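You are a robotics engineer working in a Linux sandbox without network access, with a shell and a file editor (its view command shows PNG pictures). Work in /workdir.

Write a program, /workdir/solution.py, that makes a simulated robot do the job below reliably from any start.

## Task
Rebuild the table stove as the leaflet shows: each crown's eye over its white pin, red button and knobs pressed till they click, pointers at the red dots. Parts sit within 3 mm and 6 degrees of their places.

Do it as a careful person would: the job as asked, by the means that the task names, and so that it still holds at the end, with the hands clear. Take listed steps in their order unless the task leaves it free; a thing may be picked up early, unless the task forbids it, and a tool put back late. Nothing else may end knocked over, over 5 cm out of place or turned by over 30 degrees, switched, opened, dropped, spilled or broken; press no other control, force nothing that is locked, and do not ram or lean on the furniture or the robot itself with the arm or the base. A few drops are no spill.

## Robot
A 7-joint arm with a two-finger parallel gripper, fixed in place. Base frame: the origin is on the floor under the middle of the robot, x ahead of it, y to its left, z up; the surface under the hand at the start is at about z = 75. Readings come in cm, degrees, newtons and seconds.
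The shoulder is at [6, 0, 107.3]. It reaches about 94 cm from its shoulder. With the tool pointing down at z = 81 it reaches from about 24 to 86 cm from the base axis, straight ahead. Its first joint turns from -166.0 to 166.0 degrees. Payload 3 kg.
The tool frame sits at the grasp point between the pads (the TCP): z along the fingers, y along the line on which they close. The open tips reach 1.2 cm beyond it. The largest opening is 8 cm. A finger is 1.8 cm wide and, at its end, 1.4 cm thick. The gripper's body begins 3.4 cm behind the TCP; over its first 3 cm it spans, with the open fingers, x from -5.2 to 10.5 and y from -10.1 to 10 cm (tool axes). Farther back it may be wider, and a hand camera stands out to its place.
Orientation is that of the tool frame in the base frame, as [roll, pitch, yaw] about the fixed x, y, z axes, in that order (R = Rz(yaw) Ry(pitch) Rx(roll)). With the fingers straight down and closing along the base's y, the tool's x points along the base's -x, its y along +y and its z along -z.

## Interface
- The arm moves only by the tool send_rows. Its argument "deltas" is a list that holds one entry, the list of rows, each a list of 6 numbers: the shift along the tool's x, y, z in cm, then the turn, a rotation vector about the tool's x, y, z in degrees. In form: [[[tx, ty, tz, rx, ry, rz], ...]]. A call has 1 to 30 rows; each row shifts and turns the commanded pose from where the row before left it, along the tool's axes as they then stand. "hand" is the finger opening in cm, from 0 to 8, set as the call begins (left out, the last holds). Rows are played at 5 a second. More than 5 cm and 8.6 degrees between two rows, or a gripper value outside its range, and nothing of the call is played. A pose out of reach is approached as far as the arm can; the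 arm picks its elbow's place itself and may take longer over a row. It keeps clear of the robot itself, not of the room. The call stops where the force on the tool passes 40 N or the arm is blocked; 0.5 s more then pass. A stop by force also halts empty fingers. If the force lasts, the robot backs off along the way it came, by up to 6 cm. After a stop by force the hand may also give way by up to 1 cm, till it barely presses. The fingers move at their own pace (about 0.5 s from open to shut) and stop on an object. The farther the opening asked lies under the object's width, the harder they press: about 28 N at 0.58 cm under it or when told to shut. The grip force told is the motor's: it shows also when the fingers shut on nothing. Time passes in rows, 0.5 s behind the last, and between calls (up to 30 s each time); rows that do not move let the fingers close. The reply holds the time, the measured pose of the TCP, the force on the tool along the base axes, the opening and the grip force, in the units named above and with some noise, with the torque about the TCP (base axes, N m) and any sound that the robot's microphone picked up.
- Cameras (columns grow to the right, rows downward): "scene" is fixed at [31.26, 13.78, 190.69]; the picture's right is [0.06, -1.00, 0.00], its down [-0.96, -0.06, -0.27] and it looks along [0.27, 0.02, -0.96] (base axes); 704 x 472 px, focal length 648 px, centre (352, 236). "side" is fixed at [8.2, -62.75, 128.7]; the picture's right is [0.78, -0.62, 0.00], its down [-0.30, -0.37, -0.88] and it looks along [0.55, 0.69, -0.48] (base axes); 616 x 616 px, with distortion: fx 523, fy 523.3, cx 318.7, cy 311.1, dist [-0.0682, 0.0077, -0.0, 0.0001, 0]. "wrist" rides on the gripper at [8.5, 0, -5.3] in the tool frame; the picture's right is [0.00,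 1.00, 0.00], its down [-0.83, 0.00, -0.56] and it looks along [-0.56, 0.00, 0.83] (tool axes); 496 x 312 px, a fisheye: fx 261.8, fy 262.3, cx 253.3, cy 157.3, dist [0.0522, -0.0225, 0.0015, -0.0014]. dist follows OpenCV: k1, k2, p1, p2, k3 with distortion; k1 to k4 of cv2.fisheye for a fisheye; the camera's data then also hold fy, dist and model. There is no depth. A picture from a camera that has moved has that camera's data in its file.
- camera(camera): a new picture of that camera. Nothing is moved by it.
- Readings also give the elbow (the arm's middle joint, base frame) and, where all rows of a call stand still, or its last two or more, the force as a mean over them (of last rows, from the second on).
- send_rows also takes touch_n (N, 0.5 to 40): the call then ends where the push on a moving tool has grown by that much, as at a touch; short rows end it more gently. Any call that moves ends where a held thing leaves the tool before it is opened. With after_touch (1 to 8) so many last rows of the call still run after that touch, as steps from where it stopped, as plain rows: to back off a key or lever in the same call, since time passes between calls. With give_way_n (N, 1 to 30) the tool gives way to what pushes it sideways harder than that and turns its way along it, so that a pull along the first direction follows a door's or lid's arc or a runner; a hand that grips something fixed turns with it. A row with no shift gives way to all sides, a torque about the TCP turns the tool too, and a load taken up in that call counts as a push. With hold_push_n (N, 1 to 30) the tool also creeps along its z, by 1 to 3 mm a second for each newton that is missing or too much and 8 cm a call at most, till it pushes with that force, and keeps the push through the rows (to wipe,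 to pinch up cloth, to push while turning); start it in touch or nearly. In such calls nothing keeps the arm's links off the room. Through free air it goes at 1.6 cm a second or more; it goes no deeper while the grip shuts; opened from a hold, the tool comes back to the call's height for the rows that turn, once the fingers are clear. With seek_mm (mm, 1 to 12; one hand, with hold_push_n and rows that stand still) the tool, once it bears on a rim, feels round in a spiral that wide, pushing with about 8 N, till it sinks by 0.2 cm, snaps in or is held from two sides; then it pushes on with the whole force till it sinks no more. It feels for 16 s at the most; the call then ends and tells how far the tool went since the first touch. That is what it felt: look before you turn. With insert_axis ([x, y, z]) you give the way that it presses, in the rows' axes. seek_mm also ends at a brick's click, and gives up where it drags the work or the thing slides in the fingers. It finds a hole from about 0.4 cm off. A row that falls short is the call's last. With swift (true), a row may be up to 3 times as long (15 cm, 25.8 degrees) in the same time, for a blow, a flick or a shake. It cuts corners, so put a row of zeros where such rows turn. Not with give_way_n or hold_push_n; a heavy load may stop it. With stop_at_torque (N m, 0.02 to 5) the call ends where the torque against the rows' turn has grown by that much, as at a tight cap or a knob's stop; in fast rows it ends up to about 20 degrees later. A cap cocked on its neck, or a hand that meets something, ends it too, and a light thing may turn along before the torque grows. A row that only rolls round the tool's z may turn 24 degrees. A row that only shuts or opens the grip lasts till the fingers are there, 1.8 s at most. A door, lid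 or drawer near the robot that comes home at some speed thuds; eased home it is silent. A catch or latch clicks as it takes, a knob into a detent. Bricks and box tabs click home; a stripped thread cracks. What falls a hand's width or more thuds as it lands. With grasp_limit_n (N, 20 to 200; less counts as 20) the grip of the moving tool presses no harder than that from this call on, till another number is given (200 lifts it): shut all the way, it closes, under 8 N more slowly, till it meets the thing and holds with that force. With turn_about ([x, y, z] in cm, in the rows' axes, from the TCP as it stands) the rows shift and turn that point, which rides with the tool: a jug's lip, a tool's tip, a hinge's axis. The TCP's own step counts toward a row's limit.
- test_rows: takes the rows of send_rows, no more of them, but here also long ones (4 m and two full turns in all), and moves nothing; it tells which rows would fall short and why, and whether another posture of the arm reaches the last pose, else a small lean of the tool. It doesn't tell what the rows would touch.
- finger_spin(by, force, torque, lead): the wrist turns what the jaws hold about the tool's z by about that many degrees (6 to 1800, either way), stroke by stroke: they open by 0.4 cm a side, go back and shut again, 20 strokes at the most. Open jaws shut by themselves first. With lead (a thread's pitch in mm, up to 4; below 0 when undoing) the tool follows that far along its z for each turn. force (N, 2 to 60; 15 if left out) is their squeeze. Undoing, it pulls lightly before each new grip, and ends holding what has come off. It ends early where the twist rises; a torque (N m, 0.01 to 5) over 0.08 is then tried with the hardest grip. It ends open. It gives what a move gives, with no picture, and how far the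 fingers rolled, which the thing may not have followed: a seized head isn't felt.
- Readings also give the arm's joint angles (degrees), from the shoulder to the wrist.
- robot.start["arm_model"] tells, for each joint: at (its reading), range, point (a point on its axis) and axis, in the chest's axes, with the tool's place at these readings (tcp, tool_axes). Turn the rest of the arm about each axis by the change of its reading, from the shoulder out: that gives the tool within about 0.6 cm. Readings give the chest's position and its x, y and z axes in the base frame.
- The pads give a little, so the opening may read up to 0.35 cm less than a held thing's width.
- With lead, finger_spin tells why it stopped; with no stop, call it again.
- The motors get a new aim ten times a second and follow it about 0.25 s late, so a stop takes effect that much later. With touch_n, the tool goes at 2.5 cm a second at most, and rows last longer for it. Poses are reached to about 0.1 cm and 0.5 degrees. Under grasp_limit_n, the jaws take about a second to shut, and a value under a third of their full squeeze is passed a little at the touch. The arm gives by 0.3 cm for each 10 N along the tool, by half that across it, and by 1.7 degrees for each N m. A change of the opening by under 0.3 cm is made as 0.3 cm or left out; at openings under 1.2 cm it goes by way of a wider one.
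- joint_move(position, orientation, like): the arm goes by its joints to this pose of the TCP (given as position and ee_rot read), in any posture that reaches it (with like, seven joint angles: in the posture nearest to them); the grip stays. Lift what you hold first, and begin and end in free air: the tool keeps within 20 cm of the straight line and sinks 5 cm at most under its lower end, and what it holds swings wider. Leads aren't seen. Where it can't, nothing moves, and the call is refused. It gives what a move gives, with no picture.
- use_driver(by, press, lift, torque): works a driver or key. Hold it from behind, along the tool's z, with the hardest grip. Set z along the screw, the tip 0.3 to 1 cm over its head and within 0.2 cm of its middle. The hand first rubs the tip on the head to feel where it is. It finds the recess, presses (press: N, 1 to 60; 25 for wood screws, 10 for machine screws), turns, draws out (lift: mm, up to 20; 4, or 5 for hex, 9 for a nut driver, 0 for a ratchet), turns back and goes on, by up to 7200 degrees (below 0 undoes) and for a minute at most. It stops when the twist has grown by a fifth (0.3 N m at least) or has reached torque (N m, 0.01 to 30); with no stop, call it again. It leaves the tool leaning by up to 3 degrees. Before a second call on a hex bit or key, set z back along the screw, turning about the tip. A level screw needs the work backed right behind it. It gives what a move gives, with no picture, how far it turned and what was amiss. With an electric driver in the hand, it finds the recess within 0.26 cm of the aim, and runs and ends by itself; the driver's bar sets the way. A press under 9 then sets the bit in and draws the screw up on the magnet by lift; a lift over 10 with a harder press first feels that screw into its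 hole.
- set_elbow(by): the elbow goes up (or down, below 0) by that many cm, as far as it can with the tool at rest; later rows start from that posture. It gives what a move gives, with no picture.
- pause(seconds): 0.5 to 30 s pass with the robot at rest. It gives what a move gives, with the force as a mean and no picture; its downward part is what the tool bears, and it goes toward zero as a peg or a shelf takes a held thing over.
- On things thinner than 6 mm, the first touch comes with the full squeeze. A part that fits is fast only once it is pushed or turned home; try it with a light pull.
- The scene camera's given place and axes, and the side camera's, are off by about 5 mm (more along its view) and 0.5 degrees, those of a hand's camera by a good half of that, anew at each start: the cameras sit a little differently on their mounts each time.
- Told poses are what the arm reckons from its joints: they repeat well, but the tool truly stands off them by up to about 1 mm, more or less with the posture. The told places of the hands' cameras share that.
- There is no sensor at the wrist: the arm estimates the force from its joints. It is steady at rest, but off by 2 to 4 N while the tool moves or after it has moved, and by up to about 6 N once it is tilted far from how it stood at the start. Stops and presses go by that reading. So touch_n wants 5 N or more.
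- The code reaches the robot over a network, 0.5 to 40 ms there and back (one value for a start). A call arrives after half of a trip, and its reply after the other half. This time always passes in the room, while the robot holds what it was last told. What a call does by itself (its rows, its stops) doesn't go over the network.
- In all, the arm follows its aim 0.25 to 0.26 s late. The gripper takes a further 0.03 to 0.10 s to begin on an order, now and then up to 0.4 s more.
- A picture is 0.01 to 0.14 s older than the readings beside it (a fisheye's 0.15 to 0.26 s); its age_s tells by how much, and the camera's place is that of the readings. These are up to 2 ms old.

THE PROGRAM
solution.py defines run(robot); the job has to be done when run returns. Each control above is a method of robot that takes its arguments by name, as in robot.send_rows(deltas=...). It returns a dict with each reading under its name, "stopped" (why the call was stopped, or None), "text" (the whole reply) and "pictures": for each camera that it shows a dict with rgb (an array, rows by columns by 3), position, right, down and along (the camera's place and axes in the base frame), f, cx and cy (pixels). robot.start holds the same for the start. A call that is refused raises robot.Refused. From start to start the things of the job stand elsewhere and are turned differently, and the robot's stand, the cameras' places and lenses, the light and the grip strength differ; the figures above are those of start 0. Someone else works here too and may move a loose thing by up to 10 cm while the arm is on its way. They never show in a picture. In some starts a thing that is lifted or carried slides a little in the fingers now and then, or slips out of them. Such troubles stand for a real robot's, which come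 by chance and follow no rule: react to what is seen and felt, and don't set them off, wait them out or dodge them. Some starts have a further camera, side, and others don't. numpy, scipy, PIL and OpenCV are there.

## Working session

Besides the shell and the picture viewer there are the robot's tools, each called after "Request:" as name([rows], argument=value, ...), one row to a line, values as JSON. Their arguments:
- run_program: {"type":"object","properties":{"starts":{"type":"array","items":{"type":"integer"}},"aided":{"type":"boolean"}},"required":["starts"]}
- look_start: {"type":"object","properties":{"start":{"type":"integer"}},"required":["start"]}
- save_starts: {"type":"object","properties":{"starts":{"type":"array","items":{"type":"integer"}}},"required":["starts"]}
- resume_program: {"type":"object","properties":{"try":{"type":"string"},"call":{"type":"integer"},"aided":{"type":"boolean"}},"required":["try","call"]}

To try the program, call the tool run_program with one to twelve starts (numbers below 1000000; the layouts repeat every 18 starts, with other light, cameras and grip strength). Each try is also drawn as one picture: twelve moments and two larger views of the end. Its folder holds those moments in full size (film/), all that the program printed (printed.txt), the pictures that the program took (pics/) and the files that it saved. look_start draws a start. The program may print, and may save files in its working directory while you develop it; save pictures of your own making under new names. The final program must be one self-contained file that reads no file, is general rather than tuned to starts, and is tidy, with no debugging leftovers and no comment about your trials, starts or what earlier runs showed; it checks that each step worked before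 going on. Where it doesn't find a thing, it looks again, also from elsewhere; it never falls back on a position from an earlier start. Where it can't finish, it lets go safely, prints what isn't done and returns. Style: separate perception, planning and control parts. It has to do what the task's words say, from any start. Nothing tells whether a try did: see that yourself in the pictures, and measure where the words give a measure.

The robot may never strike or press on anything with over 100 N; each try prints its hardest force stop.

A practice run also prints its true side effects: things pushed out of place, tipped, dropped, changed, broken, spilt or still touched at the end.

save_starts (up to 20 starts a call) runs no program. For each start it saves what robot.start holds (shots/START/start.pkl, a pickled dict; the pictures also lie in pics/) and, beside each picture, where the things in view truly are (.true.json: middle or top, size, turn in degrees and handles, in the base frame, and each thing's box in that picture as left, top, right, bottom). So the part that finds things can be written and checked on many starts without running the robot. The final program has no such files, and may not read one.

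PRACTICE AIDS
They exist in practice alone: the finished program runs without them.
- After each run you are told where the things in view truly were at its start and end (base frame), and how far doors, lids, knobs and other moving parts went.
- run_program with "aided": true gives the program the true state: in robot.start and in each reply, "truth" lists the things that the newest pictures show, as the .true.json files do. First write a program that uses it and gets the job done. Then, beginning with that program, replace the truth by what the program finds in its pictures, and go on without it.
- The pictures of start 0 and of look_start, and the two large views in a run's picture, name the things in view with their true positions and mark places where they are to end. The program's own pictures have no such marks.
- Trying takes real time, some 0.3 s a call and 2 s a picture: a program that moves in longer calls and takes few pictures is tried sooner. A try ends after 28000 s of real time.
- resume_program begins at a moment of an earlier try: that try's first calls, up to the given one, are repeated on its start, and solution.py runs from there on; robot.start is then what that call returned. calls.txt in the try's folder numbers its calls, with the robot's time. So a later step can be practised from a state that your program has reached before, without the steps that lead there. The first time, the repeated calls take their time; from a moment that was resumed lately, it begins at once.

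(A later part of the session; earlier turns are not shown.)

```bash
cd /workdir && cat src/d_perception.py
```

```text
# ============================================================================
# Perception: what is known of the workplace, and finding its things
# ============================================================================

BOUNDS = np.array([(-58, -43), (58, 32)])  # the corners of the table's usable top, in the board's frame
FAINT, CREDIBLE, CONVINCING = 0.23, 0.42, 0.56
CLOTH_CELL = 0.5


class Part:
    """A part of the stove: its seat in the stove's frame and where it was last seen."""

    def __init__(self, name, kind, seat):
        self.name, self.kind, self.seat = name, kind, seat
        self.pose, self.seated, self.clicked, self.on_cloth = None, False, False, False

    @property
    def middle(self):
        return carry(self.pose, self.kind.middle)

    def overlaps(self, kind, point):
        """Whether this part is where the middle of a part of that kind is seen."""
        return (self.pose is not None and self.kind.wide == kind.wide and (self.kind is kind or not self.seated)
                and np.linalg.norm((self.middle - point)[:2]) < min(kind.radius, 4) + 0.5)


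class Tangle:
    """A cloth caught on a pan support: where the two were found and where the support can be anchored."""

    def __init__(self, home, origin, anchor):
        self.home, self.origin, self.anchor = home, origin, anchor
        self.cloth, self.pulls = home, 0


class Workplace:
    def __init__(self):
        self.stove = self.board = self.leaflet = None
        self.parts = [Part(*step) for step in LEAFLET_STEPS]
        self.reserved = np.empty((0, 3))  # points on which nothing is to be set down

    def move_stove(self, T):
        for part in self.parts:
            if part.seated:
                part.pose = T @ inverse(self.stove) @ part.pose
        self.stove = T

    def note(self, part, T):
        """Put a part down as seen at T, where no other loose part can be."""
        for other in self.parts:
            if not other.seated and other.overlaps(part.kind, carry(T, part.kind.middle)):
                other.pose = None
        part.pose = T

    def ground(self, points):
        """Height of the surface under each point: the table, the board or the stove's top."""
        on_board, on_stove = (carry(inverse(T), points) for T in (self.board, self.stove))
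        level = TABLE_LEVEL + BOARD_HEIGHT * (np.abs(on_board[..., :2]) < BOARD_HALF).all(-1)
        top = points[..., 2] - on_stove[..., 2] / self.stove[2, 2]
        return np.where((np.abs(on_stove[..., :2]) < STOVE_HALF).all(-1), top, level)

    def on_stove(self, point):
        return self.ground(point) > TABLE_LEVEL + 2 * BOARD_HEIGHT

    def pile_height(self, point, radius):
        """How high the fittings and the seated parts stand over the ground around a point."""
        points = np.vstack([carry(T, cloud_of(model, 0.35)) for model, T in self.fixed_bodies()[1:]])
        near = np.linalg.norm(points[:, :2] - point[:2], axis=1) < radius
        return (points[near, 2] - self.ground(point)).max(initial=0.0)

    def admits(self, kind, T):
        """From 0 to 1: whether a part can be at this pose without sticking in something."""
        points = carry(T, kind.cloud[::3])
        depth = -min(model.distance(carry(inverse(B), points), 0.1).min()
                     for model, B in [(TABLE_MIDDLE, self.board), (BOARD, self.board), *self.fixed_bodies()])
        return np.interp(depth, (0.35, 1.2), (1.0, 0.3))

    def flat_on_ground(self, T):
        """The pose nearest to T that stands flat on the surface under it."""
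        slope = self.stove if self.on_stove(T[:3, 3]) else np.eye(4)
        return pose((*T[:2, 3], self.ground(T[:3, 3])), slope[:3, :3]) @ turn("z", yaw_of(inverse(slope) @ T))

    def onto_ground(self, view, pixel, height):
        """Where the line of sight through a pixel first comes to `height` over the ground."""
        levels = np.arange(TABLE_LEVEL + 9, TABLE_LEVEL - 0.2, -0.1) + height
        ray = view.at_level(pixel, levels[:, None])
        return ray[np.argmax(levels <= self.ground(ray) + height)]

    def part_bodies(self, *without):
        """The (model, pose) of each part whose place is known."""
        return [(p.kind.model, p.pose) for p in self.parts if p not in without and p.pose is not None]

    def seated_bodies(self, without=None):
        return [(p.kind.model, p.pose) for p in self.parts if p is not without and p.seated]

    def seated_solids(self):
        """The solids of the seated parts, in the stove's frame."""
        return [solid.moved(p.seat) for p in self.parts if p.seated for solid in p.kind.model.solids]

    def fixed_bodies(self, without=None):
        return [(STOVE_BODY, self.stove), (FITTINGS, self.stove), *self.seated_bodies(without)]

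    def bodies(self, *without):
        return [(STOVE_BODY, self.stove), (FITTINGS, self.stove), *self.part_bodies(*without)]

    def neighbours(self, part):
        """The loose parts close to a part, the nearest first."""
        apart = {p: gap(p.pose, part.pose)[0] - p.kind.radius - part.kind.radius
                 for p in self.parts if p is not part and p.pose is not None and not p.seated}
        return sorted((p for p in apart if apart[p] < 9), key=apart.get)

    def in_the_way(self, part):
        """The parts that have to come off the stove before this one goes on, the topmost first."""
        later = self.parts[self.parts.index(part) + 1:]
        return [p for p in later[::-1] if (np.allclose(p.seat[:2, 3], part.seat[:2, 3]) if p.seated else
                                           p.pose is not None and self.on_stove(p.middle))]

    def spots(self, spacing):
        """A grid of points over the table."""
        xs, ys = (low + (high - low) * spread(high - low, spacing) for low, high in BOUNDS.T)
        return carry(self.board, [(x, y, 0) for x in xs for y in ys])

    def on_table(self, point, margin=0.0):
        place = carry(inverse(self.board), point)[:2]
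        return bool((place > BOUNDS[0] - margin).all() and (place < BOUNDS[1] + margin).all())

    def take_stock(self, view):
        """Find the loose parts in a picture of the whole table; the clearest sighting of a thing names it."""
        loose = [p for p in self.parts if not p.seated]
        kinds = list(dict.fromkeys(p.kind for p in loose))
        for part in loose:
            part.pose = None
        seen = [(found, kind) for kind in kinds for found in sightings(kind, view, self)]
        for found, kind in sorted(seen, key=lambda entry: -entry[0].score):
            free = [p for p in loose if p.kind is kind and p.pose is None]
            point = carry(found.pose, kind.middle)
            if free and found.score > FAINT and not any(p.overlaps(kind, point) for p in self.parts):
                free[0].pose = found.pose
        for a, b in itertools.combinations(loose, 2):
            if a.kind is b.kind and a.pose is not None and b.pose is not None:
                if (a.middle - b.middle) @ (self.stove @ (a.seat - b.seat))[:3, 3] < 0:
                    a.pose, b.pose = b.pose, a.pose

    def candidates(self, part, view):
        """Points in a picture that are worth a close look when a part is missing, the best first."""
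        kind, others = part.kind, [p for p in self.parts if p.seated or p.kind is not part.kind]
        rated = [(f.score, carry(f.pose, kind.middle)) for f in sightings(kind, view, self, 8) if f.score > FAINT]
        known = [(FITTINGS, self.stove), *((p.kind.model, p.pose) for p in others if p.pose is not None)]
        rated += [(CONVINCING, point) for point in patches(kind, view, self, known)]
        points = [point for _, point in sorted(rated, key=lambda entry: -entry[0])
                  if not any(p.overlaps(kind, point) and p.kind is kind for p in others)]
        mates = [p for p in self.parts if p.kind is kind and p is not part]
        return sorted(distinct(points, 2.0), key=lambda point: any(p.overlaps(kind, point) for p in mates))


def distinct(points, apart):
    kept = []
    for point in points:
        if all(np.linalg.norm(point - other) > apart for other in kept):
            kept.append(point)
    return kept


# ---- the stove, the board and the leaflet ---------------------------------------

def find_stove(view, seated=()):
    """Search a whole picture for the stove with the solids of its seated parts."""
    middle = view.at_level(view.centre, TABLE_LEVEL + BOARD_HEIGHT + STOVE_HEIGHT)
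    guesses = [pose(middle) @ turn("z", yaw) for yaw in range(0, 360, 6)]
    span = 0.4 * np.linalg.norm(middle - view.eye)
    sketch, fittings = (Model([*model.solids, *seated]) for model in (STOVE_SKETCH, FITTINGS))
    rough = best_fits(sketch, guesses, [view], span, leeway(3, 3, 2, 2, 2, 10), 4, reaches=COARSE)[0]
    return fit(fittings, rough.pose, [view], leeway(1, 1, 1, 2, 2, 3))


def find_board(view, stove):
    """The board near the stove; its y axis points away from the robot."""
    view = view.behind([(STOVE_BODY, stove)])
    guesses = [shift(*stove[:2, 3], TABLE_LEVEL + BOARD_HEIGHT) @ turn("z", yaw) for yaw in range(0, 180, 3)]
    found = best_fits(BOARD, guesses, [view], 28, leeway(3, 3, 0.01, 0.002, 0.002, 10), 4, reaches=COARSE)[0]
    facing_away = found.pose[:2, 1] @ found.pose[:2, 3] > 0
    return found if facing_away else found._replace(pose=found.pose @ turn("z", 180))


def leaflet_stand(board):
    """The place right behind the board."""
    return board @ shift(0, BOARD_HALF[1] + 1.5, -BOARD_HEIGHT)


def find_leaflet(view, board):
    guesses = [leaflet_stand(board) @ turn("z", yaw) for yaw in range(-30, 31, 5)]
    return best_fits(LEAFLET, guesses, [view], 12, leeway(3, 3, 0.01, 0.2, 0.002, 10), 3, reaches=COARSE)[0]


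def find_table_edge(views, guess):
    """The table's edge near a guess, as a frame on the edge with its y axis towards the table's middle."""
    guesses = [guess @ turn("z", yaw) for yaw in range(-10, 11, 2)]
    found = best_fits(TABLE_EDGE, guesses, views, 7, leeway(0.01, 3, 0.01, 0.002, 0.002, 5), 2, reaches=COARSE)[0]
    x, _, z = carry(inverse(found.pose), guess[:3, 3])
    return fit(TABLE_EDGE, found.pose @ shift(x, 0, z), views, leeway(0.01, 1, 0.01, 0.002, 0.002, 3))


def calibrate(views, stove):
    """Fit the stove and the wrist camera's true place on its mount to views from all round."""
    correction = np.eye(4)
    slack = np.r_[leeway(2, 2, 2, 3, 3, 3), leeway(0.2, 0.2, 0.2, 0.3, 0.3, 0.3)]
    for reach in (7, 6, 5, 4, 3, 2.5, 2, 2, 1.5):
        normal, pull = np.diag(slack ** -2.0), np.r_[np.zeros(6), -untwist(correction) / slack[6:] ** 2]
        for view in views:
            view.place(view.told @ correction)
            outline = Outline(FITTINGS, stove, view).search(stove, reach)
            misses = outline.misses(stove)
            slopes = np.c_[outline.slopes(stove, np.eye(4)), -outline.slopes(stove, inverse(stove) @ view.frame)]
            weighted = slopes.T * outline.weights(misses, reach)
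            normal, pull = normal + weighted @ slopes, pull + weighted @ misses
        step = np.linalg.solve(normal, pull)
        stove, correction = stove @ twist(step[:6]), correction @ twist(step[6:])
    for view in views:
        view.place(view.told @ correction)
    return stove, correction


# ---- colour -----------------------------------------------------------------------

def hue_share(hue, points, views):
    hits = [hit for view in views for hit in hue(*view.pick(view.rgb, points[view.sees(points)]).T)]
    return np.mean(hits) if hits else 0.0


def colouring(kind, T, views):
    """From 0 to 1: how well a part at this pose shows its colour."""
    return min(1.0, 2 * hue_share(kind.hue, carry(T, kind.cloud[::1 + len(kind.cloud) // 250]), views))


def isolation(kind, T, view):
    """From 0 to 1: a bright part stands out from its surroundings, unlike a patch of cloth."""
    if kind.hue is is_neutral:
        return 1.0
    halo = carry(T, kind.middle) + tube(kind.radius + 1.2, kind.radius + 2.5, 0, 0.1).skin(1.2)
    return (1 - hue_share(kind.hue, halo, [view])) ** 3


def silhouette(bodies, view):
    """The pixels that the bodies cover."""
    mask = np.zeros(view.rgb.shape[:2], np.uint8)
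    for model, T in bodies:
        pixels = view.project(carry(T, cloud_of(model, 0.35)))
        columns, rows = np.round(pixels[view.contains(pixels, 0)]).astype(int).T
        mask[rows, columns] = 1
    return cv2.dilate(mask, view.brush(0.8)) > 0


def in_the_open(point, view, workplace):
    return workplace.on_table(point) and view.behind([(LEAFLET, workplace.leaflet)]).sees(point[None])[0]


def patches(kind, view, workplace, known):
    """Points where a picture shows a patch of a small part's colour and size that no known body explains."""
    if kind.wide:
        return []
    mask = kind.hue(*view.rgb.transpose(2, 0, 1)) & ~silhouette(known, view)
    if kind.hue is is_neutral:
        grey = view.rgb.mean(2).astype(np.uint8)
        mask &= grey < 0.72 * cv2.medianBlur(grey, min(len(view.brush(12)), 255))
    mask = cv2.morphologyEx(mask.astype(np.uint8), cv2.MORPH_OPEN, view.brush(0.9))
    _, _, stats, centres = cv2.connectedComponentsWithStats(mask)
    points = []
    for area, centre in zip(stats[1:, cv2.CC_STAT_AREA], centres[1:]):
        point = workplace.onto_ground(view, centre, kind.middle[2])
        if (0.25 < area * view.pixel_size(point) ** 2 / (np.pi * kind.radius ** 2) < 2.5
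                and in_the_open(point, view, workplace) and isolation(kind, pose(point), view) > 0.4):
            points.append(point)
    return points


def find_cloth(view, workplace, point, within):
    """The points covered by the cloth nearest to a point: a large patch, vivid but not of the wood's hue."""
    xs, ys = (np.arange(low, high + 4 * (k == 1), CLOTH_CELL) for k, (low, high) in enumerate(BOUNDS.T))
    grid = carry(workplace.board, np.stack(np.broadcast_arrays(xs, ys[:, None], 0.5), axis=-1))
    view = view.behind([(LEAFLET, workplace.leaflet), *workplace.bodies()])
    colours = sample(cv2.GaussianBlur(view.rgb / 255, (0, 0), 1.2), view.project(grid))
    hue, saturation, value = cv2.split(cv2.cvtColor(colours, cv2.COLOR_RGB2HSV))
    vivid = (saturation > 0.25) & (value > 0.15) & view.sees(grid.reshape(-1, 3)).reshape(hue.shape)
    if not vivid.any():
        return None
    off_wood = np.abs(wrap(hue - np.median(hue[vivid])))
    share = cv2.GaussianBlur(np.float32(vivid & (off_wood > 7) & (off_wood < 70)), (0, 0), 1 / CLOTH_CELL)
    count, labels = cv2.connectedComponents(np.uint8(share > 0.35))
    found = [grid[labels == k] for k in range(1, count) if (labels == k).sum() * CLOTH_CELL ** 2 > 35]
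    nearest = min(found, key=lambda cloth: distance_to(cloth, point), default=None)
    return nearest if found and distance_to(nearest, point) < within else None


def find_snag(support, cloth):
    """The point of a support's ring at which a cloth comes nearest to its middle."""
    offsets = (cloth - support) * [1, 1, 0]
    nearest = offsets[np.argsort(np.linalg.norm(offsets, axis=1))[:40]]
    return support + SUPPORT.radius * unit(nearest.mean(0))


def distance_to(points, point):
    """The level distance from a point to the nearest of some others."""
    return np.linalg.norm((points - point)[:, :2], axis=1).min()


# ---- the parts ----------------------------------------------------------------------

def leaned(degrees, count):
    """Rotations that lean a thing by the given angle in `count` directions."""
    return [turn("z", a) @ turn("x", degrees) @ turn("z", -a) for a in np.arange(count) * 360 / count]


def levelled(T):
    """A round part's pose, turned about its own axis so that its y axis is level."""
    return T @ turn("z", math.degrees(math.atan2(T[2, 1], T[2, 0])))


def standing_guesses(kind, point, ground):
    """Upright poses at a point; wide parts may hang over an edge."""
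    around = point + kind.radius * 0.8 * np.array([T[:3, 0] for T in QUARTERS])
    level = np.median(np.r_[ground(around), ground(point)])
    leans = [np.eye(4), *leaned(6, 6), *leaned(12, 8)] if kind.wide else [np.eye(4)]
    return [shift(*point[:2], level + kind.middle[2]) @ lean @ pose(-kind.middle) for lean in leans]


def tumbled_guesses(kind, point, ground):
    """Poses at a point that lean, lie or stand on their head; wide parts only lean."""
    guesses = []
    for degrees in range(0, 41, 8) if kind.wide else range(0, 181, 18):
        for lean in leaned(degrees, max(1, round(kind.radius ** 0.5 * 15 * math.sin(math.radians(degrees))))):
            T = lean @ pose(-kind.middle)
            guesses.append(shift(*point[:2], ground(point) - carry(T, kind.cloud)[:, 2].min()) @ T)
    return guesses


def marks_seen(kind, T, views):
    """From 0 to 1: how surely the marks that show a part's turn are where T puts them."""
    return rate(kind.marks, T, [view.behind([(kind.core, T)]) for view in views], 0.5) if kind.marks else 1.0


def fit_turn(kind, T, views, slack, about, least=0.35):
    """Fit a part near T, trying every turn about its own axis; `about` stays where it is in space."""
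    fits = [fit(kind.model, T, views, slack, about, least=least)]
    if not kind.marks:
        return fits[0]
    base, masked = fits[0].pose, [view.behind([(kind.core, fits[0].pose)]) for view in views]
    turns = [turn("z", yaw) for yaw in np.arange(0, kind.period, math.degrees(0.3 / kind.radius))]
    turns.sort(key=lambda R: -sum(match(kind.marks, base @ R, view, 0.25)[0].score for view in masked))
    fits += [fit(kind.model, base @ R, views, slack, inverse(R) @ about, least=least) for R in turns[:3]]
    return max(fits, key=lambda f: f.score + marks_seen(kind, f.pose, views) + 0.12 * (f is fits[0]))


def refit(kind, T, views, slack, about):
    """Fit a known part again; its turn is only doubted where its marks should show and don't."""
    found = fit(kind.model, T, views, slack, about, least=0.2)
    if (marks_seen(kind, found.pose, views) < FAINT
            and share_in_sight(kind.marks, found.pose, [view.behind([(kind.core, found.pose)]) for view in views]) > 0.6):
        turned = fit_turn(kind, T, views, slack, about, 0.2)
        if marks_seen(kind, turned.pose, views) > CREDIBLE:
            return turned
    return found


def identify(kind, guesses, views, credit, span, slack, keep=3, stride=1):
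    """Fit a part near the guesses: first its round core, then its turn; `credit` weighs each pose."""
    if kind is KNOB:
        guesses = [T @ turn("z", yaw) for T in guesses for yaw in range(0, 180, 15 if len(guesses) < 9 else 30)]
    about = pose(kind.middle)
    fits = best_fits(kind.model if kind is KNOB else kind.core, guesses, views, span, slack, stride, keep, about=about)
    if kind.marks:
        fits.sort(key=lambda f: -f.score * credit(f.pose))
        fits = [fit_turn(kind, f.pose, views, slack, about) for f in fits[:1 + keep // 4]]
    return by_score(f._replace(score=f.score * credit(f.pose)) for f in fits)[0]


def likely_points(kind, view, workplace, count):
    """Where a picture is most like a kind of part, by its outline and its colour."""
    tile, peaks = 0.2 * view.focal[0], []
    for centre in itertools.product(*(size * spread(size, 0.9 * tile) for size in view.rgb.shape[1::-1])):
        spot = workplace.onto_ground(view, centre, 0.0)
        span = 0.55 * tile * view.pixel_size(spot)
        if workplace.on_table(spot, span):
            peaks += match(kind.core, pose(spot), view, span, peaks=8)
    rated = []
    for T, score in by_score(peaks):
        point = workplace.onto_ground(view, view.project(carry(T, kind.middle)), kind.middle[2])
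        if len(rated) < 40 and in_the_open(point, view, workplace):
            rated.append((score * (0.1 + colouring(kind, T, [view])) * isolation(kind, T, view), point))
    rated += [(0.6, point) for point in patches(kind, view, workplace, [(FITTINGS, workplace.stove)])]
    return distinct([point for _, point in sorted(rated, key=lambda entry: -entry[0])], 1 + kind.radius / 2)[:count]


def sightings(kind, view, workplace, count=7):
    """Fits of a kind of part at its likeliest places in one picture, the best first."""
    slack = leeway(1, 1, 0.2, 3, 3, 8) if kind.wide else leeway(1, 1, 0.02, 0.5, 0.5, 8)
    masked = [view.behind(workplace.fixed_bodies())]

    def credit(T):
        return colouring(kind, T, masked) * isolation(kind, T, view) * (0.7 if workplace.on_stove(T[:3, 3]) else 1)

    return by_score(identify(kind, standing_guesses(kind, point, workplace.ground), masked, credit, 0.8, slack)
                    for point in likely_points(kind, view, workplace, count))


def find_near(part, point, views, workplace):
    """Fit a loose part to close views of a point: flat on the ground if they allow it, else as it lies."""
    kind, slack = part.kind, leeway(1, 1, 0.5, 4, 4, 8)
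    seat, pile = workplace.stove @ part.seat, workplace.pile_height(point, kind.radius)

    def credit(T):
        return colouring(kind, T, views) * workplace.admits(kind, T)

    def also_on_top(guesses):
        return guesses + [shift(z=pile) @ T for T in guesses if pile > 0.5]

    guesses = also_on_top(standing_guesses(kind, point, workplace.ground))
    fits = [identify(kind, guesses + ([] if part.pose is None else [part.pose]), views, credit, 2.0, slack)]
    if np.linalg.norm((seat[:3, 3] - point)[:2]) < 5:
        on_seat = fit_turn(kind, seat, views, leeway(0.3, 0.3, 0.15, 2, 2, 4), pose(kind.middle))
        fits.append(on_seat._replace(score=on_seat.score * credit(on_seat.pose)))
    found = by_score(fits)[0]
    flat = fit(kind.model, workplace.flat_on_ground(found.pose), views, leeway(0.5, 0.5, 0.05, 0.2, 0.2, 4))
    lies_flat = flat.score * credit(flat.pose) > 0.92 * found.score
    if lies_flat:
        found = found._replace(pose=flat.pose)
    if found.score < CONVINCING or kind is BUTTON or not (lies_flat or kind.wide):
        guesses = also_on_top(tumbled_guesses(kind, point, workplace.ground))
        tumbled = identify(kind, guesses, views, credit, 3.5, slack, 8, 2)
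        if tumbled.score > max(found.score + 0.05, CREDIBLE):
            found = tumbled
    return found if kind.marks else found._replace(pose=levelled(found.pose))


def find_in_hand(kind, tool, hold, view):
    """Fit a held part; `hold` is the tool's expected pose in the part's frame."""
    slack = leeway(0.4, 0.1, 0.3, 4, 7, 4) if kind.wide else leeway(0.2, 0.03, 0.12, 0.7, 4, 1.5)

    def slid(slides, reaches):
        return [fit(kind.model, tool @ slide @ inverse(hold), [view], slack, hold, reaches, 0.2) for slide in slides]

    slides = [np.eye(4), shift(z=0.4), shift(0.4), shift(-0.4), turn("y", 10), turn("y", -10)]
    fits = slid(slides, FINE) + slid(slides, SWEEPING)
    if kind.wide:
        fits += slid((turn(axis, angle) for axis in "xz" for angle in (-10, -5, 5, 10)), SWEEPING)
    if by_score(fits)[0].score < CONVINCING:
        fits += slid((shift(x, 0, z) @ turn("y", angle) for x in (-0.6, 0, 0.6) for z in (0, 0.6)
                      for angle in (-24, -12, 0, 12, 24)), SWEEPING if kind.wide else FINE)
    best = max(fits, key=lambda f: f.score + 0.04 * (f is fits[0]))
    return best if kind.wide else refit(kind, best.pose, [view], slack, inverse(best.pose) @ tool)
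```

```bash
cd /workdir && cat src/e_planning.py
```

```text
# ============================================================================
# Planning: postures, clearances, viewpoints, grasps and paths
# ============================================================================

DOWN = pose(rotation=np.diag([-1.0, 1.0, -1.0]))
UPPER_ARM, FOREARM, FOREARM_KINK = 32.66, 39.28, 12.1
WRIST_BACK, WRIST_ASIDE, WRIST_RADIUS = 20.7, 8.8, 6.5
ROLL_LIMITS = (-209, 119)
TRAVEL_MARGIN = 1.5
ROW_SHIFT, ROW_TURN = 4.0, 8.0
CARRY_SHIFT, DESCENT_SHIFT = 2.5, 1.2  # shorter rows with a part in the hand, and on the way down
HANGING_CLOTH = np.array([(0, 0, 20.0)])  # the hem of a pinched cloth, in the tool's frame


def penalty(value, limit, easy):
    """Nothing on the easy side, rising to 1 at the limit, and endless beyond it."""
    share = (value - easy) / (limit - easy)
    return math.inf if share > 1 else max(share, 0.0) ** 2


def lean_and_heading(tool):
    """Split the tool's orientation into a lean from the vertical and the heading of its camera."""
    axis = np.cross(-UP, tool[:3, 2])
    lean = unit(axis) * math.radians(angle_between(-UP, tool[:3, 2]))
    return lean, yaw_of(twist(np.r_[0, 0, 0, -lean]) @ tool @ DOWN)


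class Posture:
    """The arm with its elbow up and the tool at a given pose."""

    def __init__(self, shoulder, tool):
        axis = tool[:3, 2]
        flange = tool[:3, 3] - WRIST_BACK * axis
        outward = unit((flange - shoulder) * [1, 1, 0])
        aside = outward
        for _ in range(4):
            self.wrist = flange - WRIST_ASIDE * aside
            line = self.wrist - shoulder
            self.reach = np.linalg.norm(line)
            cosine = (self.reach ** 2 + FOREARM ** 2 - UPPER_ARM ** 2) / (2 * self.reach * FOREARM)
            pitch = math.asin(line[2] / self.reach) - math.acos(min(cosine, 1.0)) - math.radians(FOREARM_KINK)
            forearm = unit(line * [1, 1, 0]) * math.cos(pitch) + UP * math.sin(pitch)
            aside = unit(forearm - axis * (forearm @ axis))
        self.bend = angle_between(forearm, axis)
        self.swivel = angle_between(aside, outward - axis * (outward @ axis))
        roll = math.degrees(math.atan2(aside @ tool[:3, 1], -aside @ tool[:3, 0]))
        self.roll = wrap(roll - np.mean(ROLL_LIMITS)) + np.mean(ROLL_LIMITS)
        self.bearing = math.degrees(math.atan2(outward[1], outward[0]))
        self.cost = (penalty(self.reach, 70.7, 68.0) + penalty(self.reach, 28, 36)
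                     + penalty(self.bend, 14, 30) + penalty(self.swivel, 60, 25)
                     + penalty(self.roll, ROLL_LIMITS[0] + 10, ROLL_LIMITS[0] + 35)
                     + penalty(self.roll, ROLL_LIMITS[1] - 10, ROLL_LIMITS[1] - 35))


class Room:
    """What the hand has to keep clear of."""

    FENCE = Model([Box((-90, -25, -5), (-61, 60, 90)), Box((61, -25, -5), (90, 60, 90)),
                   Box((-90, 36, -5), (90, 60, 90))])

    def __init__(self, workplace, shoulder, *without):
        self.shoulder, self.board, self.stove = shoulder, workplace.board, workplace.stove
        self.bulky = [(TABLE, np.eye(4)), (STOVE_BODY, self.stove), (BOARD, self.board),
                      (self.FENCE, self.board), (LEAFLET, workplace.leaflet)]
        things = [carry(T, cloud_of(model, 0.7 if model is STOVE_BODY else 0.35))
                  for model, T in workplace.bodies(*without)]
        self.things = np.vstack(things)
        self.top = self.things[:, 2].max()
        self.clouds = [*things, carry(workplace.leaflet, cloud_of(LEAFLET, 1.0))]
        self.extents = [(cloud.min(0), cloud.max(0)) for cloud in self.clouds]

    @staticmethod
    def cells(points):
        return tuple(np.clip(np.round(points[:, :2]).astype(int) + 120, 0, 240).T)

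    def relief(self):
        """For each square centimetre, the height of the tallest thing near it."""
        heights = np.full((241, 241), TABLE_LEVEL + 3.5, np.float32)
        np.maximum.at(heights, self.cells(self.things), self.things[:, 2])
        return cv2.dilate(heights, np.ones((7, 7)))

    def rise_needed(self, points):
        """How far the points have to go up to pass over what is under them."""
        return (self.relief[self.cells(points)] + TRAVEL_MARGIN - points[:, 2]).max()

    def clearances(self, model, T):
        """Distances, up to 1.5 cm, between a model at pose T and each thing near it."""
        points = carry(T, cloud_of(model, 3.0))
        found = [body.distance(carry(inverse(B), points), 1.5).min() for body, B in self.bulky]
        low, high, back = points.min(0) - 1.5, points.max(0) + 1.5, inverse(T)
        for cloud, (least, most) in zip(self.clouds, self.extents):
            if (least < high).all() and (most > low).all():
                near = cloud[((cloud > low) & (cloud < high)).all(1)]
                found.append(model.distance(carry(back, near), 1.5).min(initial=1.5))
        return found

    def arm_clearances(self, tool):
        wrist = Posture(self.shoulder, tool).wrist[None]
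        return [*self.clearances(PALM, tool),
                *(body.distance(carry(inverse(B), wrist), 9)[0] - WRIST_RADIUS for body, B in self.bulky)]

    def is_free(self, tool, opening, margin):
        return min(self.arm_clearances(tool) + self.clearances(fingers(round(opening, 1)), tool)) > margin

    def cost(self, tool, opening, least=0.1):
        """Grows as the hand gets near things; the fingers may come as near as `least`."""
        cost = sum(penalty(c, 0.25, 1.2) for c in self.arm_clearances(tool))
        if cost < math.inf:
            cost += sum(penalty(c, least, 0.7) for c in self.clearances(fingers(round(opening, 1)), tool)) / 2
        return cost


def backed_off(tool, distance):
    """The tool drawn back as steeply as it can without moving across its fingers."""
    across = tool[:3, 1]
    return pose(unit(UP - across * across[2]) * distance) @ tool


def viewpoints(room, mount, point, distance, tilts, heading):
    """Tool poses from which the wrist camera looks at a point from different sides, one for each tilt."""
    stove_back = inverse(room.stove)
    around = carry(stove_back, point + 2.0 * np.array([q[:3, 0] for q in QUARTERS]))
    aim = inverse(pose(carry(mount, (0, -1.0, distance))))
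    chosen = []
    for wanted in tilts:
        options = []
        for azimuth, tilt in itertools.product(range(0, 360, 15), {wanted, wanted + 12, wanted + 24, wanted - 12}):
            tool = pose(point) @ turn("z", azimuth) @ turn("y", -tilt) @ DOWN @ aim
            apart = min([abs(wrap(azimuth - other)) for other, _ in chosen], default=180)
            cost = (Posture(room.shoulder, tool).cost + abs(tilt - wanted) / 20
                    + 3 * penalty(apart, 0, 90) + abs(wrap(azimuth - heading)) / 400)
            if cost < math.inf:
                cost += 4 * STOVE_BODY.hides(around, carry(stove_back @ tool, mount[:3, 3])).mean()
                options.append((cost, azimuth, tool))
        for _, azimuth, tool in sorted(options, key=lambda option: option[0]):
            if room.is_free(tool, 8.0, 1.4):
                chosen.append((azimuth, tool))
                heading = azimuth
                break
    return [tool for _, tool in chosen]


class Grasp(NamedTuple):
    """The tool's pose in a part's frame, as the fingers close and once the part hangs in them."""
    take: np.ndarray
    hold: np.ndarray
    width: float
    opening: float
    cost: float


class Plan(NamedTuple):
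    """A grasp, and the one of a part's twin poses that it is meant for."""
    grasp: Grasp
    source: np.ndarray


def pinch(frame, tip, tilt, width, gap_each_side, cost=0.0):
    """Pads that close along the frame's y on its z axis, the middle of their tips at height `tip`."""
    tool = frame @ shift(z=tip) @ turn("y", tilt) @ DOWN @ shift(z=-1.2)
    return Grasp(tool, tool, width, width + 2 * gap_each_side, cost + (tilt / 30) ** 2)


def ring_grasps():
    """Pinches on the sloping wall; once lifted, the wall lies flat against the pads."""
    for flip, (lean, tip, cost) in itertools.product((0, 180), ((15, 0.8, 0.0), (7, 0.72, 0.3), (0, 0.7, 0.6))):
        take = shift(0, -5.55, tip) @ turn("x", lean) @ turn("z", flip) @ DOWN @ shift(z=-1.2)
        hold = shift(0, -5.89, 1.86) @ turn("x", 29) @ turn("z", flip) @ DOWN
        yield Grasp(take, hold, 0.15, 2.2, cost)


def support_grasps():
    """Pinches on the corner of a post and its arm, best with the camera over the support."""
    for flip, tilt in itertools.product((0, 180), range(-36, 37, 6)):
        corner = QUARTERS[0] @ shift(6.55 + 0.015 * tilt * (1 if flip else -1)) @ turn("z", flip)
        yield pinch(corner, 2.75 + abs(tilt) / 80, tilt, 0.68, 0.7, 1.0 if flip else 0.0)


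def crown_grasps(kind):
    """Pinches across the crown, clear of its eye and best with the eye in the camera's sight."""
    eye = Model(kind.model.solids[1:]).skin(0.3)
    for angle, tilt in itertools.product(range(0, 360, 5), range(-36, 37, 4)):
        grasp = pinch(turn("z", angle), 1.15, tilt, 2 * kind.radius, 0.4, 0.3 * (0 < angle < 180))
        clearance = fingers(grasp.width).distance(carry(inverse(grasp.take), eye), 1.0).min()
        if clearance > 0.15:
            yield grasp._replace(cost=grasp.cost + penalty(clearance, 0.15, 0.7))


def lid_grasps(kind):
    return (pinch(np.eye(4), 0.78, tilt, 2 * kind.radius, 0.5) for tilt in range(-28, 29, 4))


def knob_grasps():
    """Pinches on the bar: across it or, failing that, along it."""
    for angle, tilt in itertools.product(range(0, 360, 90), range(-30, 31, 6)):
        across = angle % 180 == 90
        yield pinch(turn("z", angle), 1.55, tilt, 1.2 if across else 3.4, 0.6, 0.0 if across else 2.0)


def button_grasps():
    """Pinches across the button; the slanted ones also take it when it lies on its side."""
    return (pinch(np.eye(4), 0.5 + abs(tilt) / 120, tilt, 1.8, 0.6) for tilt in range(-48, 49, 6))


def rim_grasps(kind):
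    """Pinches across a small part from any side, for one that has tumbled; the nearer its top the better."""
    core = kind.core.skin(0.35)
    heights = core[np.hypot(*core[:, :2].T) > kind.radius - 0.03, 2]
    waist = shift(z=(heights.min() + heights.max()) / 2)
    angles = range(0, 360, 10) if kind.marks else [0]
    for angle, tilt in itertools.product(angles, range(-180, 180, 6)):
        for aside, depth in ((0, 0.6), (0, 0.3), (0.45, 0.35), (-0.45, 0.35), (0.65, 0.2), (-0.65, 0.2)):
            tool = waist @ turn("z", angle) @ turn("y", tilt) @ DOWN @ shift(aside, 0, depth - 1.2)
            yield Grasp(tool, tool, 2 * kind.radius, 2 * kind.radius + 1.0, 4 + abs(tilt) / 6 + 2 * abs(aside) - depth)


def with_sidesteps(grasps):
    """The grasps, and the same with the pads moved sideways to get past something close by."""
    return [g._replace(take=g.take @ shift(x), hold=g.hold @ shift(x), cost=g.cost + 3 * abs(x))
            for g in grasps for x in (0, -0.35, 0.35)]


GRASPS = {RING: list(ring_grasps()), SUPPORT: list(support_grasps()),
          KNOB: with_sidesteps(knob_grasps()), BUTTON: with_sidesteps(button_grasps()),
          **{kind: list(crown_grasps(kind)) for kind in (LARGE_CROWN, SMALL_CROWN)},
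          **{kind: with_sidesteps(lid_grasps(kind)) for kind in (LARGE_LID, SMALL_LID)}}


def twins(kind, T):
    """The poses in which a part looks as it does at T."""
    return [T @ turn("z", angle) for angle in range(0, 360, kind.period or 10)]


def nearest_twin(kind, T, other):
    return min(twins(kind, T), key=lambda twin: gap(twin, other)[1])


def release_opening(grasp):
    return max(grasp.width + 0.9, 1.3)


def easiest(room, poses, grip, opening, bound=math.inf, least=0.1):
    """The cost of the easiest of a part's poses for a hand at `grip`, and that pose."""
    options = sorted(((Posture(room.shoulder, T @ grip).cost, T) for T in poses), key=lambda option: option[0])
    best = None
    for cost, T in options:
        if cost >= bound:
            break
        cost += room.cost(T @ grip, opening, least)
        if cost < bound:
            above = backed_off(T @ grip, 4.0)
            cost += room.cost(above, opening) + Posture(room.shoulder, above).cost
        if cost < bound:
            bound, best = cost, T
    return (math.inf, None) if best is None else (bound, best)


def plan_release(room, kind, targets, grasp, bound=math.inf):
    """The easiest of the target poses to let a part go in, and its cost."""
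    least = -0.45 if kind is RING else 0.05
    return easiest(room, targets, grasp.hold, release_opening(grasp), bound, least)


def plan_grasp(room, part, targets=None, shunned=(), least=0.1):
    """The easiest way to take a part and, if `targets` lists poses for its pose, to bring it to one of them."""
    kind, bound, best = part.kind, math.inf, None
    tumbled = targets is None and not kind.wide and lean_of(part.pose) > 25
    sources = np.array(twins(kind, part.pose))
    for grasp in sorted([*GRASPS[kind], *(rim_grasps(kind) if tumbled else ())], key=lambda g: g.cost):
        if grasp.cost >= bound:
            break
        tools = sources @ grasp.take
        handy = (tools[:, 2, 2] < -0.5) & (np.abs(tools[:, 2, 1]) < (0.2 if tumbled else 0.7))
        poses = [T for T, tool in zip(sources[handy], tools[handy])
                 if not any(distance < 2 and angle < 12 for distance, angle in (gap(tool, s) for s in shunned))]
        cost, source = easiest(room, poses, grasp.take, grasp.opening, bound - grasp.cost, least)
        if source is not None and targets is not None:
            cost += plan_release(room, kind, targets(source), grasp, bound - grasp.cost - cost)[0]
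        if cost < math.inf:
            bound, best = grasp.cost + cost, Plan(grasp, source)
    return best


def free_spots(workplace, room, part):
    """Level, empty places in easy reach where a part can be set down, the nearest first."""
    rim = (part.kind.radius + 2) * np.array([T[:3, 0] for T in QUARTERS])
    taken, spots = np.vstack([room.things[::7], workplace.reserved]), []
    for spot in workplace.spots(3.0):
        levels, on_board = workplace.ground(spot + rim), carry(inverse(workplace.board), spot)
        if (np.ptp(levels) < 0.1 and 40 < np.linalg.norm((spot - room.shoulder)[:2]) < 68
                and -30 < on_board[1] < 10 and abs(on_board[0]) < 45):
            space = distance_to(taken, spot) - part.kind.radius
            if space > 3:
                crowding = 4 * max(0.0, 10 - space)
                spots.append((crowding + np.linalg.norm(spot - part.middle), shift(*spot[:2], levels[0])))
    return [spot for _, spot in sorted(spots, key=lambda entry: entry[0])]


def plan_set_down(room, kind, grasp, spots):
    """The pose over one of the spots in which a held part is let go, as low and upright as can be."""
    ways = itertools.product(range(0, 121, 10), (0.0, 0.5, 2.0))
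    for lean, drop in sorted(ways, key=lambda way: way[0] + 15 * way[1]):
        leans = [twist(np.r_[0, 0, 0, grasp.hold[:3, 1] * math.radians(angle)]) for angle in (lean, -lean)]
        tipped = min(leans, key=lambda T: (T @ grasp.hold)[2, 2]) @ pose(-kind.middle)
        raised = shift(z=drop - carry(tipped, kind.cloud)[:, 2].min()) @ tipped
        for spot in spots:
            _, resting = plan_release(room, kind, [spot @ turn("z", yaw) @ raised for yaw in range(0, 360, 15)], grasp)
            if resting is not None:
                return resting
    return None


def place_at_edge(room, home):
    """A place about on the table's front edge, on the side of a cloth's home and in easy reach."""
    side = np.sign(carry(inverse(room.board), home)[0])
    places = (room.board @ shift(side * x, BOUNDS[0, 1], -BOARD_HEIGHT) for x in range(36, 48))
    return min(places, key=lambda T: abs(distance_to(T[None, :3, 3], room.shoulder) - 55))


def hooked_on(edge):
    """The pose of a support that rests on an edge with two posts hanging down in front of it."""
    return edge @ shift(0, 3.8, -0.92) @ turn("x", 11)


def swing_to_trail(anchor, support, snag):
    """The turn about the vertical, in degrees, after which a support's cloth trails away from the edge."""
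    x, y, _ = (snag - support) @ anchor[:3, :3]
    return math.degrees(math.atan2(x, y))


def grasps_under(cloth, support):
    """The tool's poses for those grasps of a support that a cloth is in the way of."""
    tools = (T @ grasp.take for T in twins(SUPPORT, support) for grasp in GRASPS[SUPPORT][::2])
    return [tool for tool in tools if distance_to(cloth, tool[:3, 3]) < 1.5]


def lane_between(workplace, start, end):
    """The points of the table that a cloth sweeps on its way."""
    line = np.linspace(start, end, 30)
    return np.array([spot for spot in workplace.spots(2.0) if distance_to(line, spot) < 13])


def reaching_out(room, point, heading=None):
    """The tool at a point, leaning in or out no more than it should; by default its camera is on the far side."""
    bearing = math.degrees(math.atan2(point[1] - room.shoulder[1], point[0] - room.shoulder[0]))
    swivel = turn("z", 180 if heading is None else heading - bearing)
    tools = {lean: pose(point) @ turn("z", bearing) @ turn("y", -lean) @ swivel @ DOWN for lean in range(-15, 61, 3)}
    costs = {lean: Posture(room.shoulder, tool).cost + abs(lean) / 15 for lean, tool in tools.items()}
    return next((tools[lean] for lean in sorted(costs, key=costs.get)
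                 if costs[lean] + room.cost(tools[lean], 0.0, -1) < math.inf), None)


def pull_direction(room, support, snag):
    """The level direction in which a pull on a snag loads both of the hooked posts."""
    return unit((snag - support + 6 * room.board[:3, 1]) * [1, 1, 0])


def plan_pinch(room, support, snag, cloth):
    """The tool's pose that pinches a cloth well inside its hem, about 9 cm behind its snag."""
    way = pull_direction(room, support, snag)
    around = np.array([(np.linalg.norm(cloth - point, axis=1) < 2.5).mean() for point in cloth])
    costs = (np.linalg.norm(cloth - snag - 9 * way, axis=1) + 15 * (1 - around / around.max())
             + 5 * np.maximum(5.5 - (cloth - snag) @ way, 0))
    x, y, _ = cloth[np.argmin(costs)]
    return reaching_out(room, (x, y, TABLE_LEVEL + 2.0), yaw_of(room.board) + 90)


def plan_pull(room, support, snag, pinch):
    """The waypoints, as far as they are in reach, of a pull that starts with enough slack to wind the cloth."""
    way, first = pull_direction(room, support, snag), max(distance_to(snag[None], pinch) - 4, 5)
    points = ((*(snag + way * (first + far))[:2], TABLE_LEVEL + 2.9) for far in np.linspace(0, 13, 6))
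    return list(itertools.takewhile(lambda tool: tool is not None, (reaching_out(room, point) for point in points)))


def plan_cloth_release(room, start, home):
    """The tool's pose, on the way from a start to a cloth's home, that is nearest to that home."""
    points = ((x, y, TABLE_LEVEL + 4.5) for x, y, _ in np.linspace(home, start, 40))
    return next((tool for tool in (reaching_out(room, point) for point in points) if tool is not None), None)


def rake_stroke(workplace, cloth, home):
    """The poses of a support that pushes a cloth home, two posts ahead and dipped to the ground."""
    way = (home - cloth.mean(0)) * [1, 1, 0]
    along = (cloth - home) @ unit(way)
    facing = turn("z", math.degrees(math.atan2(way[1], way[0]))) @ turn("y", 7)
    poses = []
    for front in np.arange(np.percentile(along, 2) - 3, 0, 0.7):
        T = pose(home + unit(way) * (front - 5.3)) @ facing
        points = carry(T, SUPPORT.cloud)
        ground = np.max([workplace.ground(points + unit(way) * ahead) for ahead in (-1, 0, 1)], axis=0)
        poses.append(shift(z=0.25 + (ground - points[:, 2]).max()) @ T)
        if np.maximum(along, front + 3.5).mean() > 0:
            break
    return poses


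def straight(start, goal, step=ROW_SHIFT, step_turn=ROW_TURN):
    """Poses along a straight line, one for each row."""
    distance, angle = gap(start, goal)
    count = max(1, math.ceil(distance / step - 0.05), math.ceil(angle / step_turn - 0.05))
    return [blend(start, goal, (k + 1) / count) for k in range(count)]


def sweep(shoulder, start, roll, goal, step=ROW_SHIFT):
    """Poses from start to goal that turn the hand the way round that its last joint allows."""
    (lean0, heading0), (lean1, heading1) = lean_and_heading(start), lean_and_heading(goal)
    first, last = Posture(shoulder, start), Posture(shoulder, goal)
    wanted = wrap(last.bearing - first.bearing) - (last.roll - roll)
    swing = wanted + wrap(heading1 - heading0 - wanted)
    angle = abs(swing) + math.degrees(np.linalg.norm(lean1 - lean0))
    count = max(1, math.ceil(gap(start, goal)[0] / step), math.ceil(angle / ROW_TURN))
    return [twist(np.r_[start[:3, 3] + s * (goal[:3, 3] - start[:3, 3]), lean0 + s * (lean1 - lean0)])
            @ turn("z", heading0 + s * swing) @ DOWN for s in np.arange(1, count + 1) / count]


def through(poses, step):
    """Poses along straight lines from each of the given ones to the next."""
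    return [T for A, B in zip(poses, poses[1:]) for T in straight(A, B, step)]


def route(room, start, roll, goal, opening, load=None):
    """Legs that rise, cross over what is in the way and come down to the goal; None if there is no way.

    `load` holds the points of a held part in the tool's frame.  The empty hand crosses above
    everything; a part is carried slowly and no higher than it needs to be.
    """
    points = np.vstack([cloud_of(PALM, 3.0), cloud_of(fingers(round(opening, 1)), 3.0), *([] if load is None else [load])])
    step = ROW_SHIFT if load is None else CARRY_SHIFT
    direct, hub = [start, *sweep(room.shoulder, start, roll, goal, 0.9 * step)], carry(room.board, (0, -10, 0))
    bulge = np.sqrt(np.abs(np.sin(np.linspace(0, np.pi, len(direct)))))
    for extra, detour in itertools.product((0, 8), (0, 0.25, 0.5, 0.9)):
        path = [shift(*(detour * share * (hub - T[:3, 3])[:2])) @ T for T, share in zip(direct, bulge)]
        levels = np.array([T[2, 3] + room.rise_needed(carry(T, points)) for T in path])
        if load is None:
            levels = np.maximum(levels, [room.top + TRAVEL_MARGIN - (points @ T[2, :3]).min() for T in path])
        levels = np.minimum(np.maximum.accumulate(levels), np.maximum.accumulate(levels[::-1])[::-1])
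        levels = maximum_filter1d(levels, 3) + extra
        path = [shift(z=max(0.0, level - T[2, 3])) @ T for T, level in zip(path, levels)]
        reaches = np.array([Posture(room.shoulder, T).reach for T in path])
        in_reach = (reaches > min(27, reaches[0] - 1, reaches[-1] - 1)) & (reaches < 71.2)
        if in_reach[1:-1].all() and all(room.is_free(T, opening, 0.8) for T in path[1:-1]):
            legs = [straight(start, path[0], step), through(path, step), straight(path[-1], goal, DESCENT_SHIFT)]
            return [leg for leg, begin in zip(legs, (start, path[0], path[-1])) if max(gap(begin, leg[-1])) > 0.3]
    return None


def drawn_in(bearing, roll=0.0):
    """A pose high and near to the robot, clear of everything on the table."""
    return turn("z", bearing) @ shift(44, 0, 112) @ turn("z", -roll) @ DOWN
```

```bash
cd /workdir && cat src/f_control.py
```

```text
# ============================================================================
# Control: moving, touching and gripping
# ============================================================================

TOUCH_FORCE, SEEK_FORCE, PRESS_FORCE = 6.0, 10.0, 30.0
TUGS = 4
CLEAR_LEVEL = TABLE_LEVEL + 23
GIVE = 0.035  # cm by which the arm yields for each newton along the tool


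class Setback(Exception):
    """A step did not go as planned."""


class Impasse(Exception):
    """The job can't be finished."""


class Arm:
    def __init__(self, robot):
        self.robot, self.state = robot, robot.start
        chest = pose(robot.start["chest position"], np.array(robot.start["chest axes"]).T)
        self.shoulder = carry(chest, robot.start["arm_model"]["point"][1])
        self.opening, self.clicks = robot.start["grip_width"], 0

    @property
    def pose(self):
        return pose(self.state["position"], Rotation.from_euler("xyz", self.state["ee_rot"], degrees=True).as_matrix())

    @property
    def roll(self):
        return self.state["joint angles"][6]

    @property
    def elbow_drift(self):
        return abs(self.state["joint angles"][2])

    @property
    def heading(self):
        return lean_and_heading(self.pose)[1]

    @property
    def width(self):
        return self.state["grip_width"]

    @property
    def empty(self):
        """Whether the fingers have met."""
        return self.width < 0.05

    def play(self, poses, **options):
        """Go through the poses, a row for each; False if the robot stopped on the way."""
        self.opening = options.get("hand", self.opening)
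        steps = [untwist(inverse(A) @ B) for A, B in zip([self.pose, *poses], poses)]
        rows = [[*map(float, step[:3]), *map(math.degrees, step[3:])] for step in steps]
        for first in range(0, len(rows), 30):
            self.state = self.robot.send_rows(deltas=[rows[first:first + 30]], **options)
            self.clicks += any(word in str(self.state.get("heard")) for word in ("snap", "click"))
            if self.state["stopped"]:
                return False
        return True

    def follow(self, poses, **options):
        """Go through poses in free air."""
        if not self.play(poses, **options):
            raise Setback(f"the arm was stopped ({self.state['stopped']})")
        distance, angle = gap(self.pose, poses[-1])
        if distance > 1.0 or angle > 4:
            raise Setback("the arm fell short of its goal")

    def settle(self, goal, step=2.0):
        """Go to a pose in free air as exactly as the arm can."""
        self.follow(straight(self.pose, goal, step))
        distance, angle = gap(self.pose, goal)
        if distance > 0.06 or angle > 0.3:
            self.follow([goal])

    def rise_to(self, level):
        """Go straight up as far towards a level as the arm gets."""
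        if self.pose[2, 3] < level - 0.5:
            self.play(straight(self.pose, shift(z=level - self.pose[2, 3]) @ self.pose, CARRY_SHIFT))

    def draw_in(self, bearing):
        """Go by the joints to a pose near the robot, with the elbow straight over the arm."""
        roll = float(np.clip(self.roll, *np.add(ROLL_LIMITS, (30, -30))))
        goal = drawn_in(bearing, roll)
        self.rise_to(CLEAR_LEVEL)
        self.state = self.robot.joint_move(
            position=goal[:3, 3].tolist(), like=[bearing, -30, 0, 142, 0, 68, roll],
            orientation=Rotation.from_matrix(goal[:3, :3]).as_euler("xyz", degrees=True).tolist())
        if gap(self.pose, goal)[0] > 3:
            raise Setback("the arm could not be drawn in")

    def rest(self):
        """Stand still; returns the mean force on the tool."""
        self.play([self.pose] * 3)
        return np.array(self.state.get("mean force", self.state["force"]))

    def grip(self, opening):
        if opening != self.opening:
            self.play([self.pose] * 4, hand=float(opening))

    def feel(self, way, step, force=TOUCH_FORCE):
        """Move by the vector `way` until something is touched; True if it was."""
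        start = self.pose
        return not self.play(straight(start, pose(way) @ start, step), touch_n=force)

    def seek(self, direction):
        """Bear on a rim and feel round in a small spiral till the held part sinks in."""
        axis = self.pose[:3, :3].T @ direction
        self.play([self.pose] * 3, hold_push_n=SEEK_FORCE, seek_mm=3.0, insert_axis=axis.tolist())

    def pinch_up(self):
        """Bear lightly on what the open fingers touch and shut them."""
        self.play([self.pose] * 6, hold_push_n=TOUCH_FORCE + 2)
        self.play([self.pose] * 6, hold_push_n=TOUCH_FORCE + 2, hand=0.0)

    def tug(self, poses):
        """Pull through close-set poses a few at a time; where the arm is held back, ease off and pull again."""
        done, tugs = 0, 0
        while done < len(poses) and tugs < TUGS:
            if self.play(poses[done:done + 4]):
                done += 4
            else:
                done, tugs = max(done - 8, 0), tugs + 1
                self.play(straight(self.pose, poses[done], 0.5))

    def press_until_click(self, direction, idle):
        """Push harder step by step till a click is heard or the force allowed is reached."""
        for _ in range(12):
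            if self.clicks or (idle - self.state["force"]) @ direction > PRESS_FORCE:
                break
            self.play([pose(direction * 0.08 * k) @ self.pose for k in (1, 2)])

    def ease(self, direction, idle):
        """Take the push along a direction off the tool."""
        push = (idle - self.state["force"]) @ direction
        if push > 4:
            self.play([pose(-direction * GIVE * (push - 3)) @ self.pose])


class Cameras:
    def __init__(self, robot, arm):
        self.robot, self.arm = robot, arm
        self.mount = inverse(arm.pose) @ View(robot.start["pictures"]["wrist"]).told
        self.corrections = {}

    def view(self, name):
        return View(self.robot.camera(camera=name)["pictures"][name], self.corrections.get(name))

    def wrist(self):
        """A wrist picture taken at rest, with the fingers masked out."""
        self.arm.rest()
        return self.view("wrist").behind([(finger_shadow(self.arm.width), self.arm.pose)])
```

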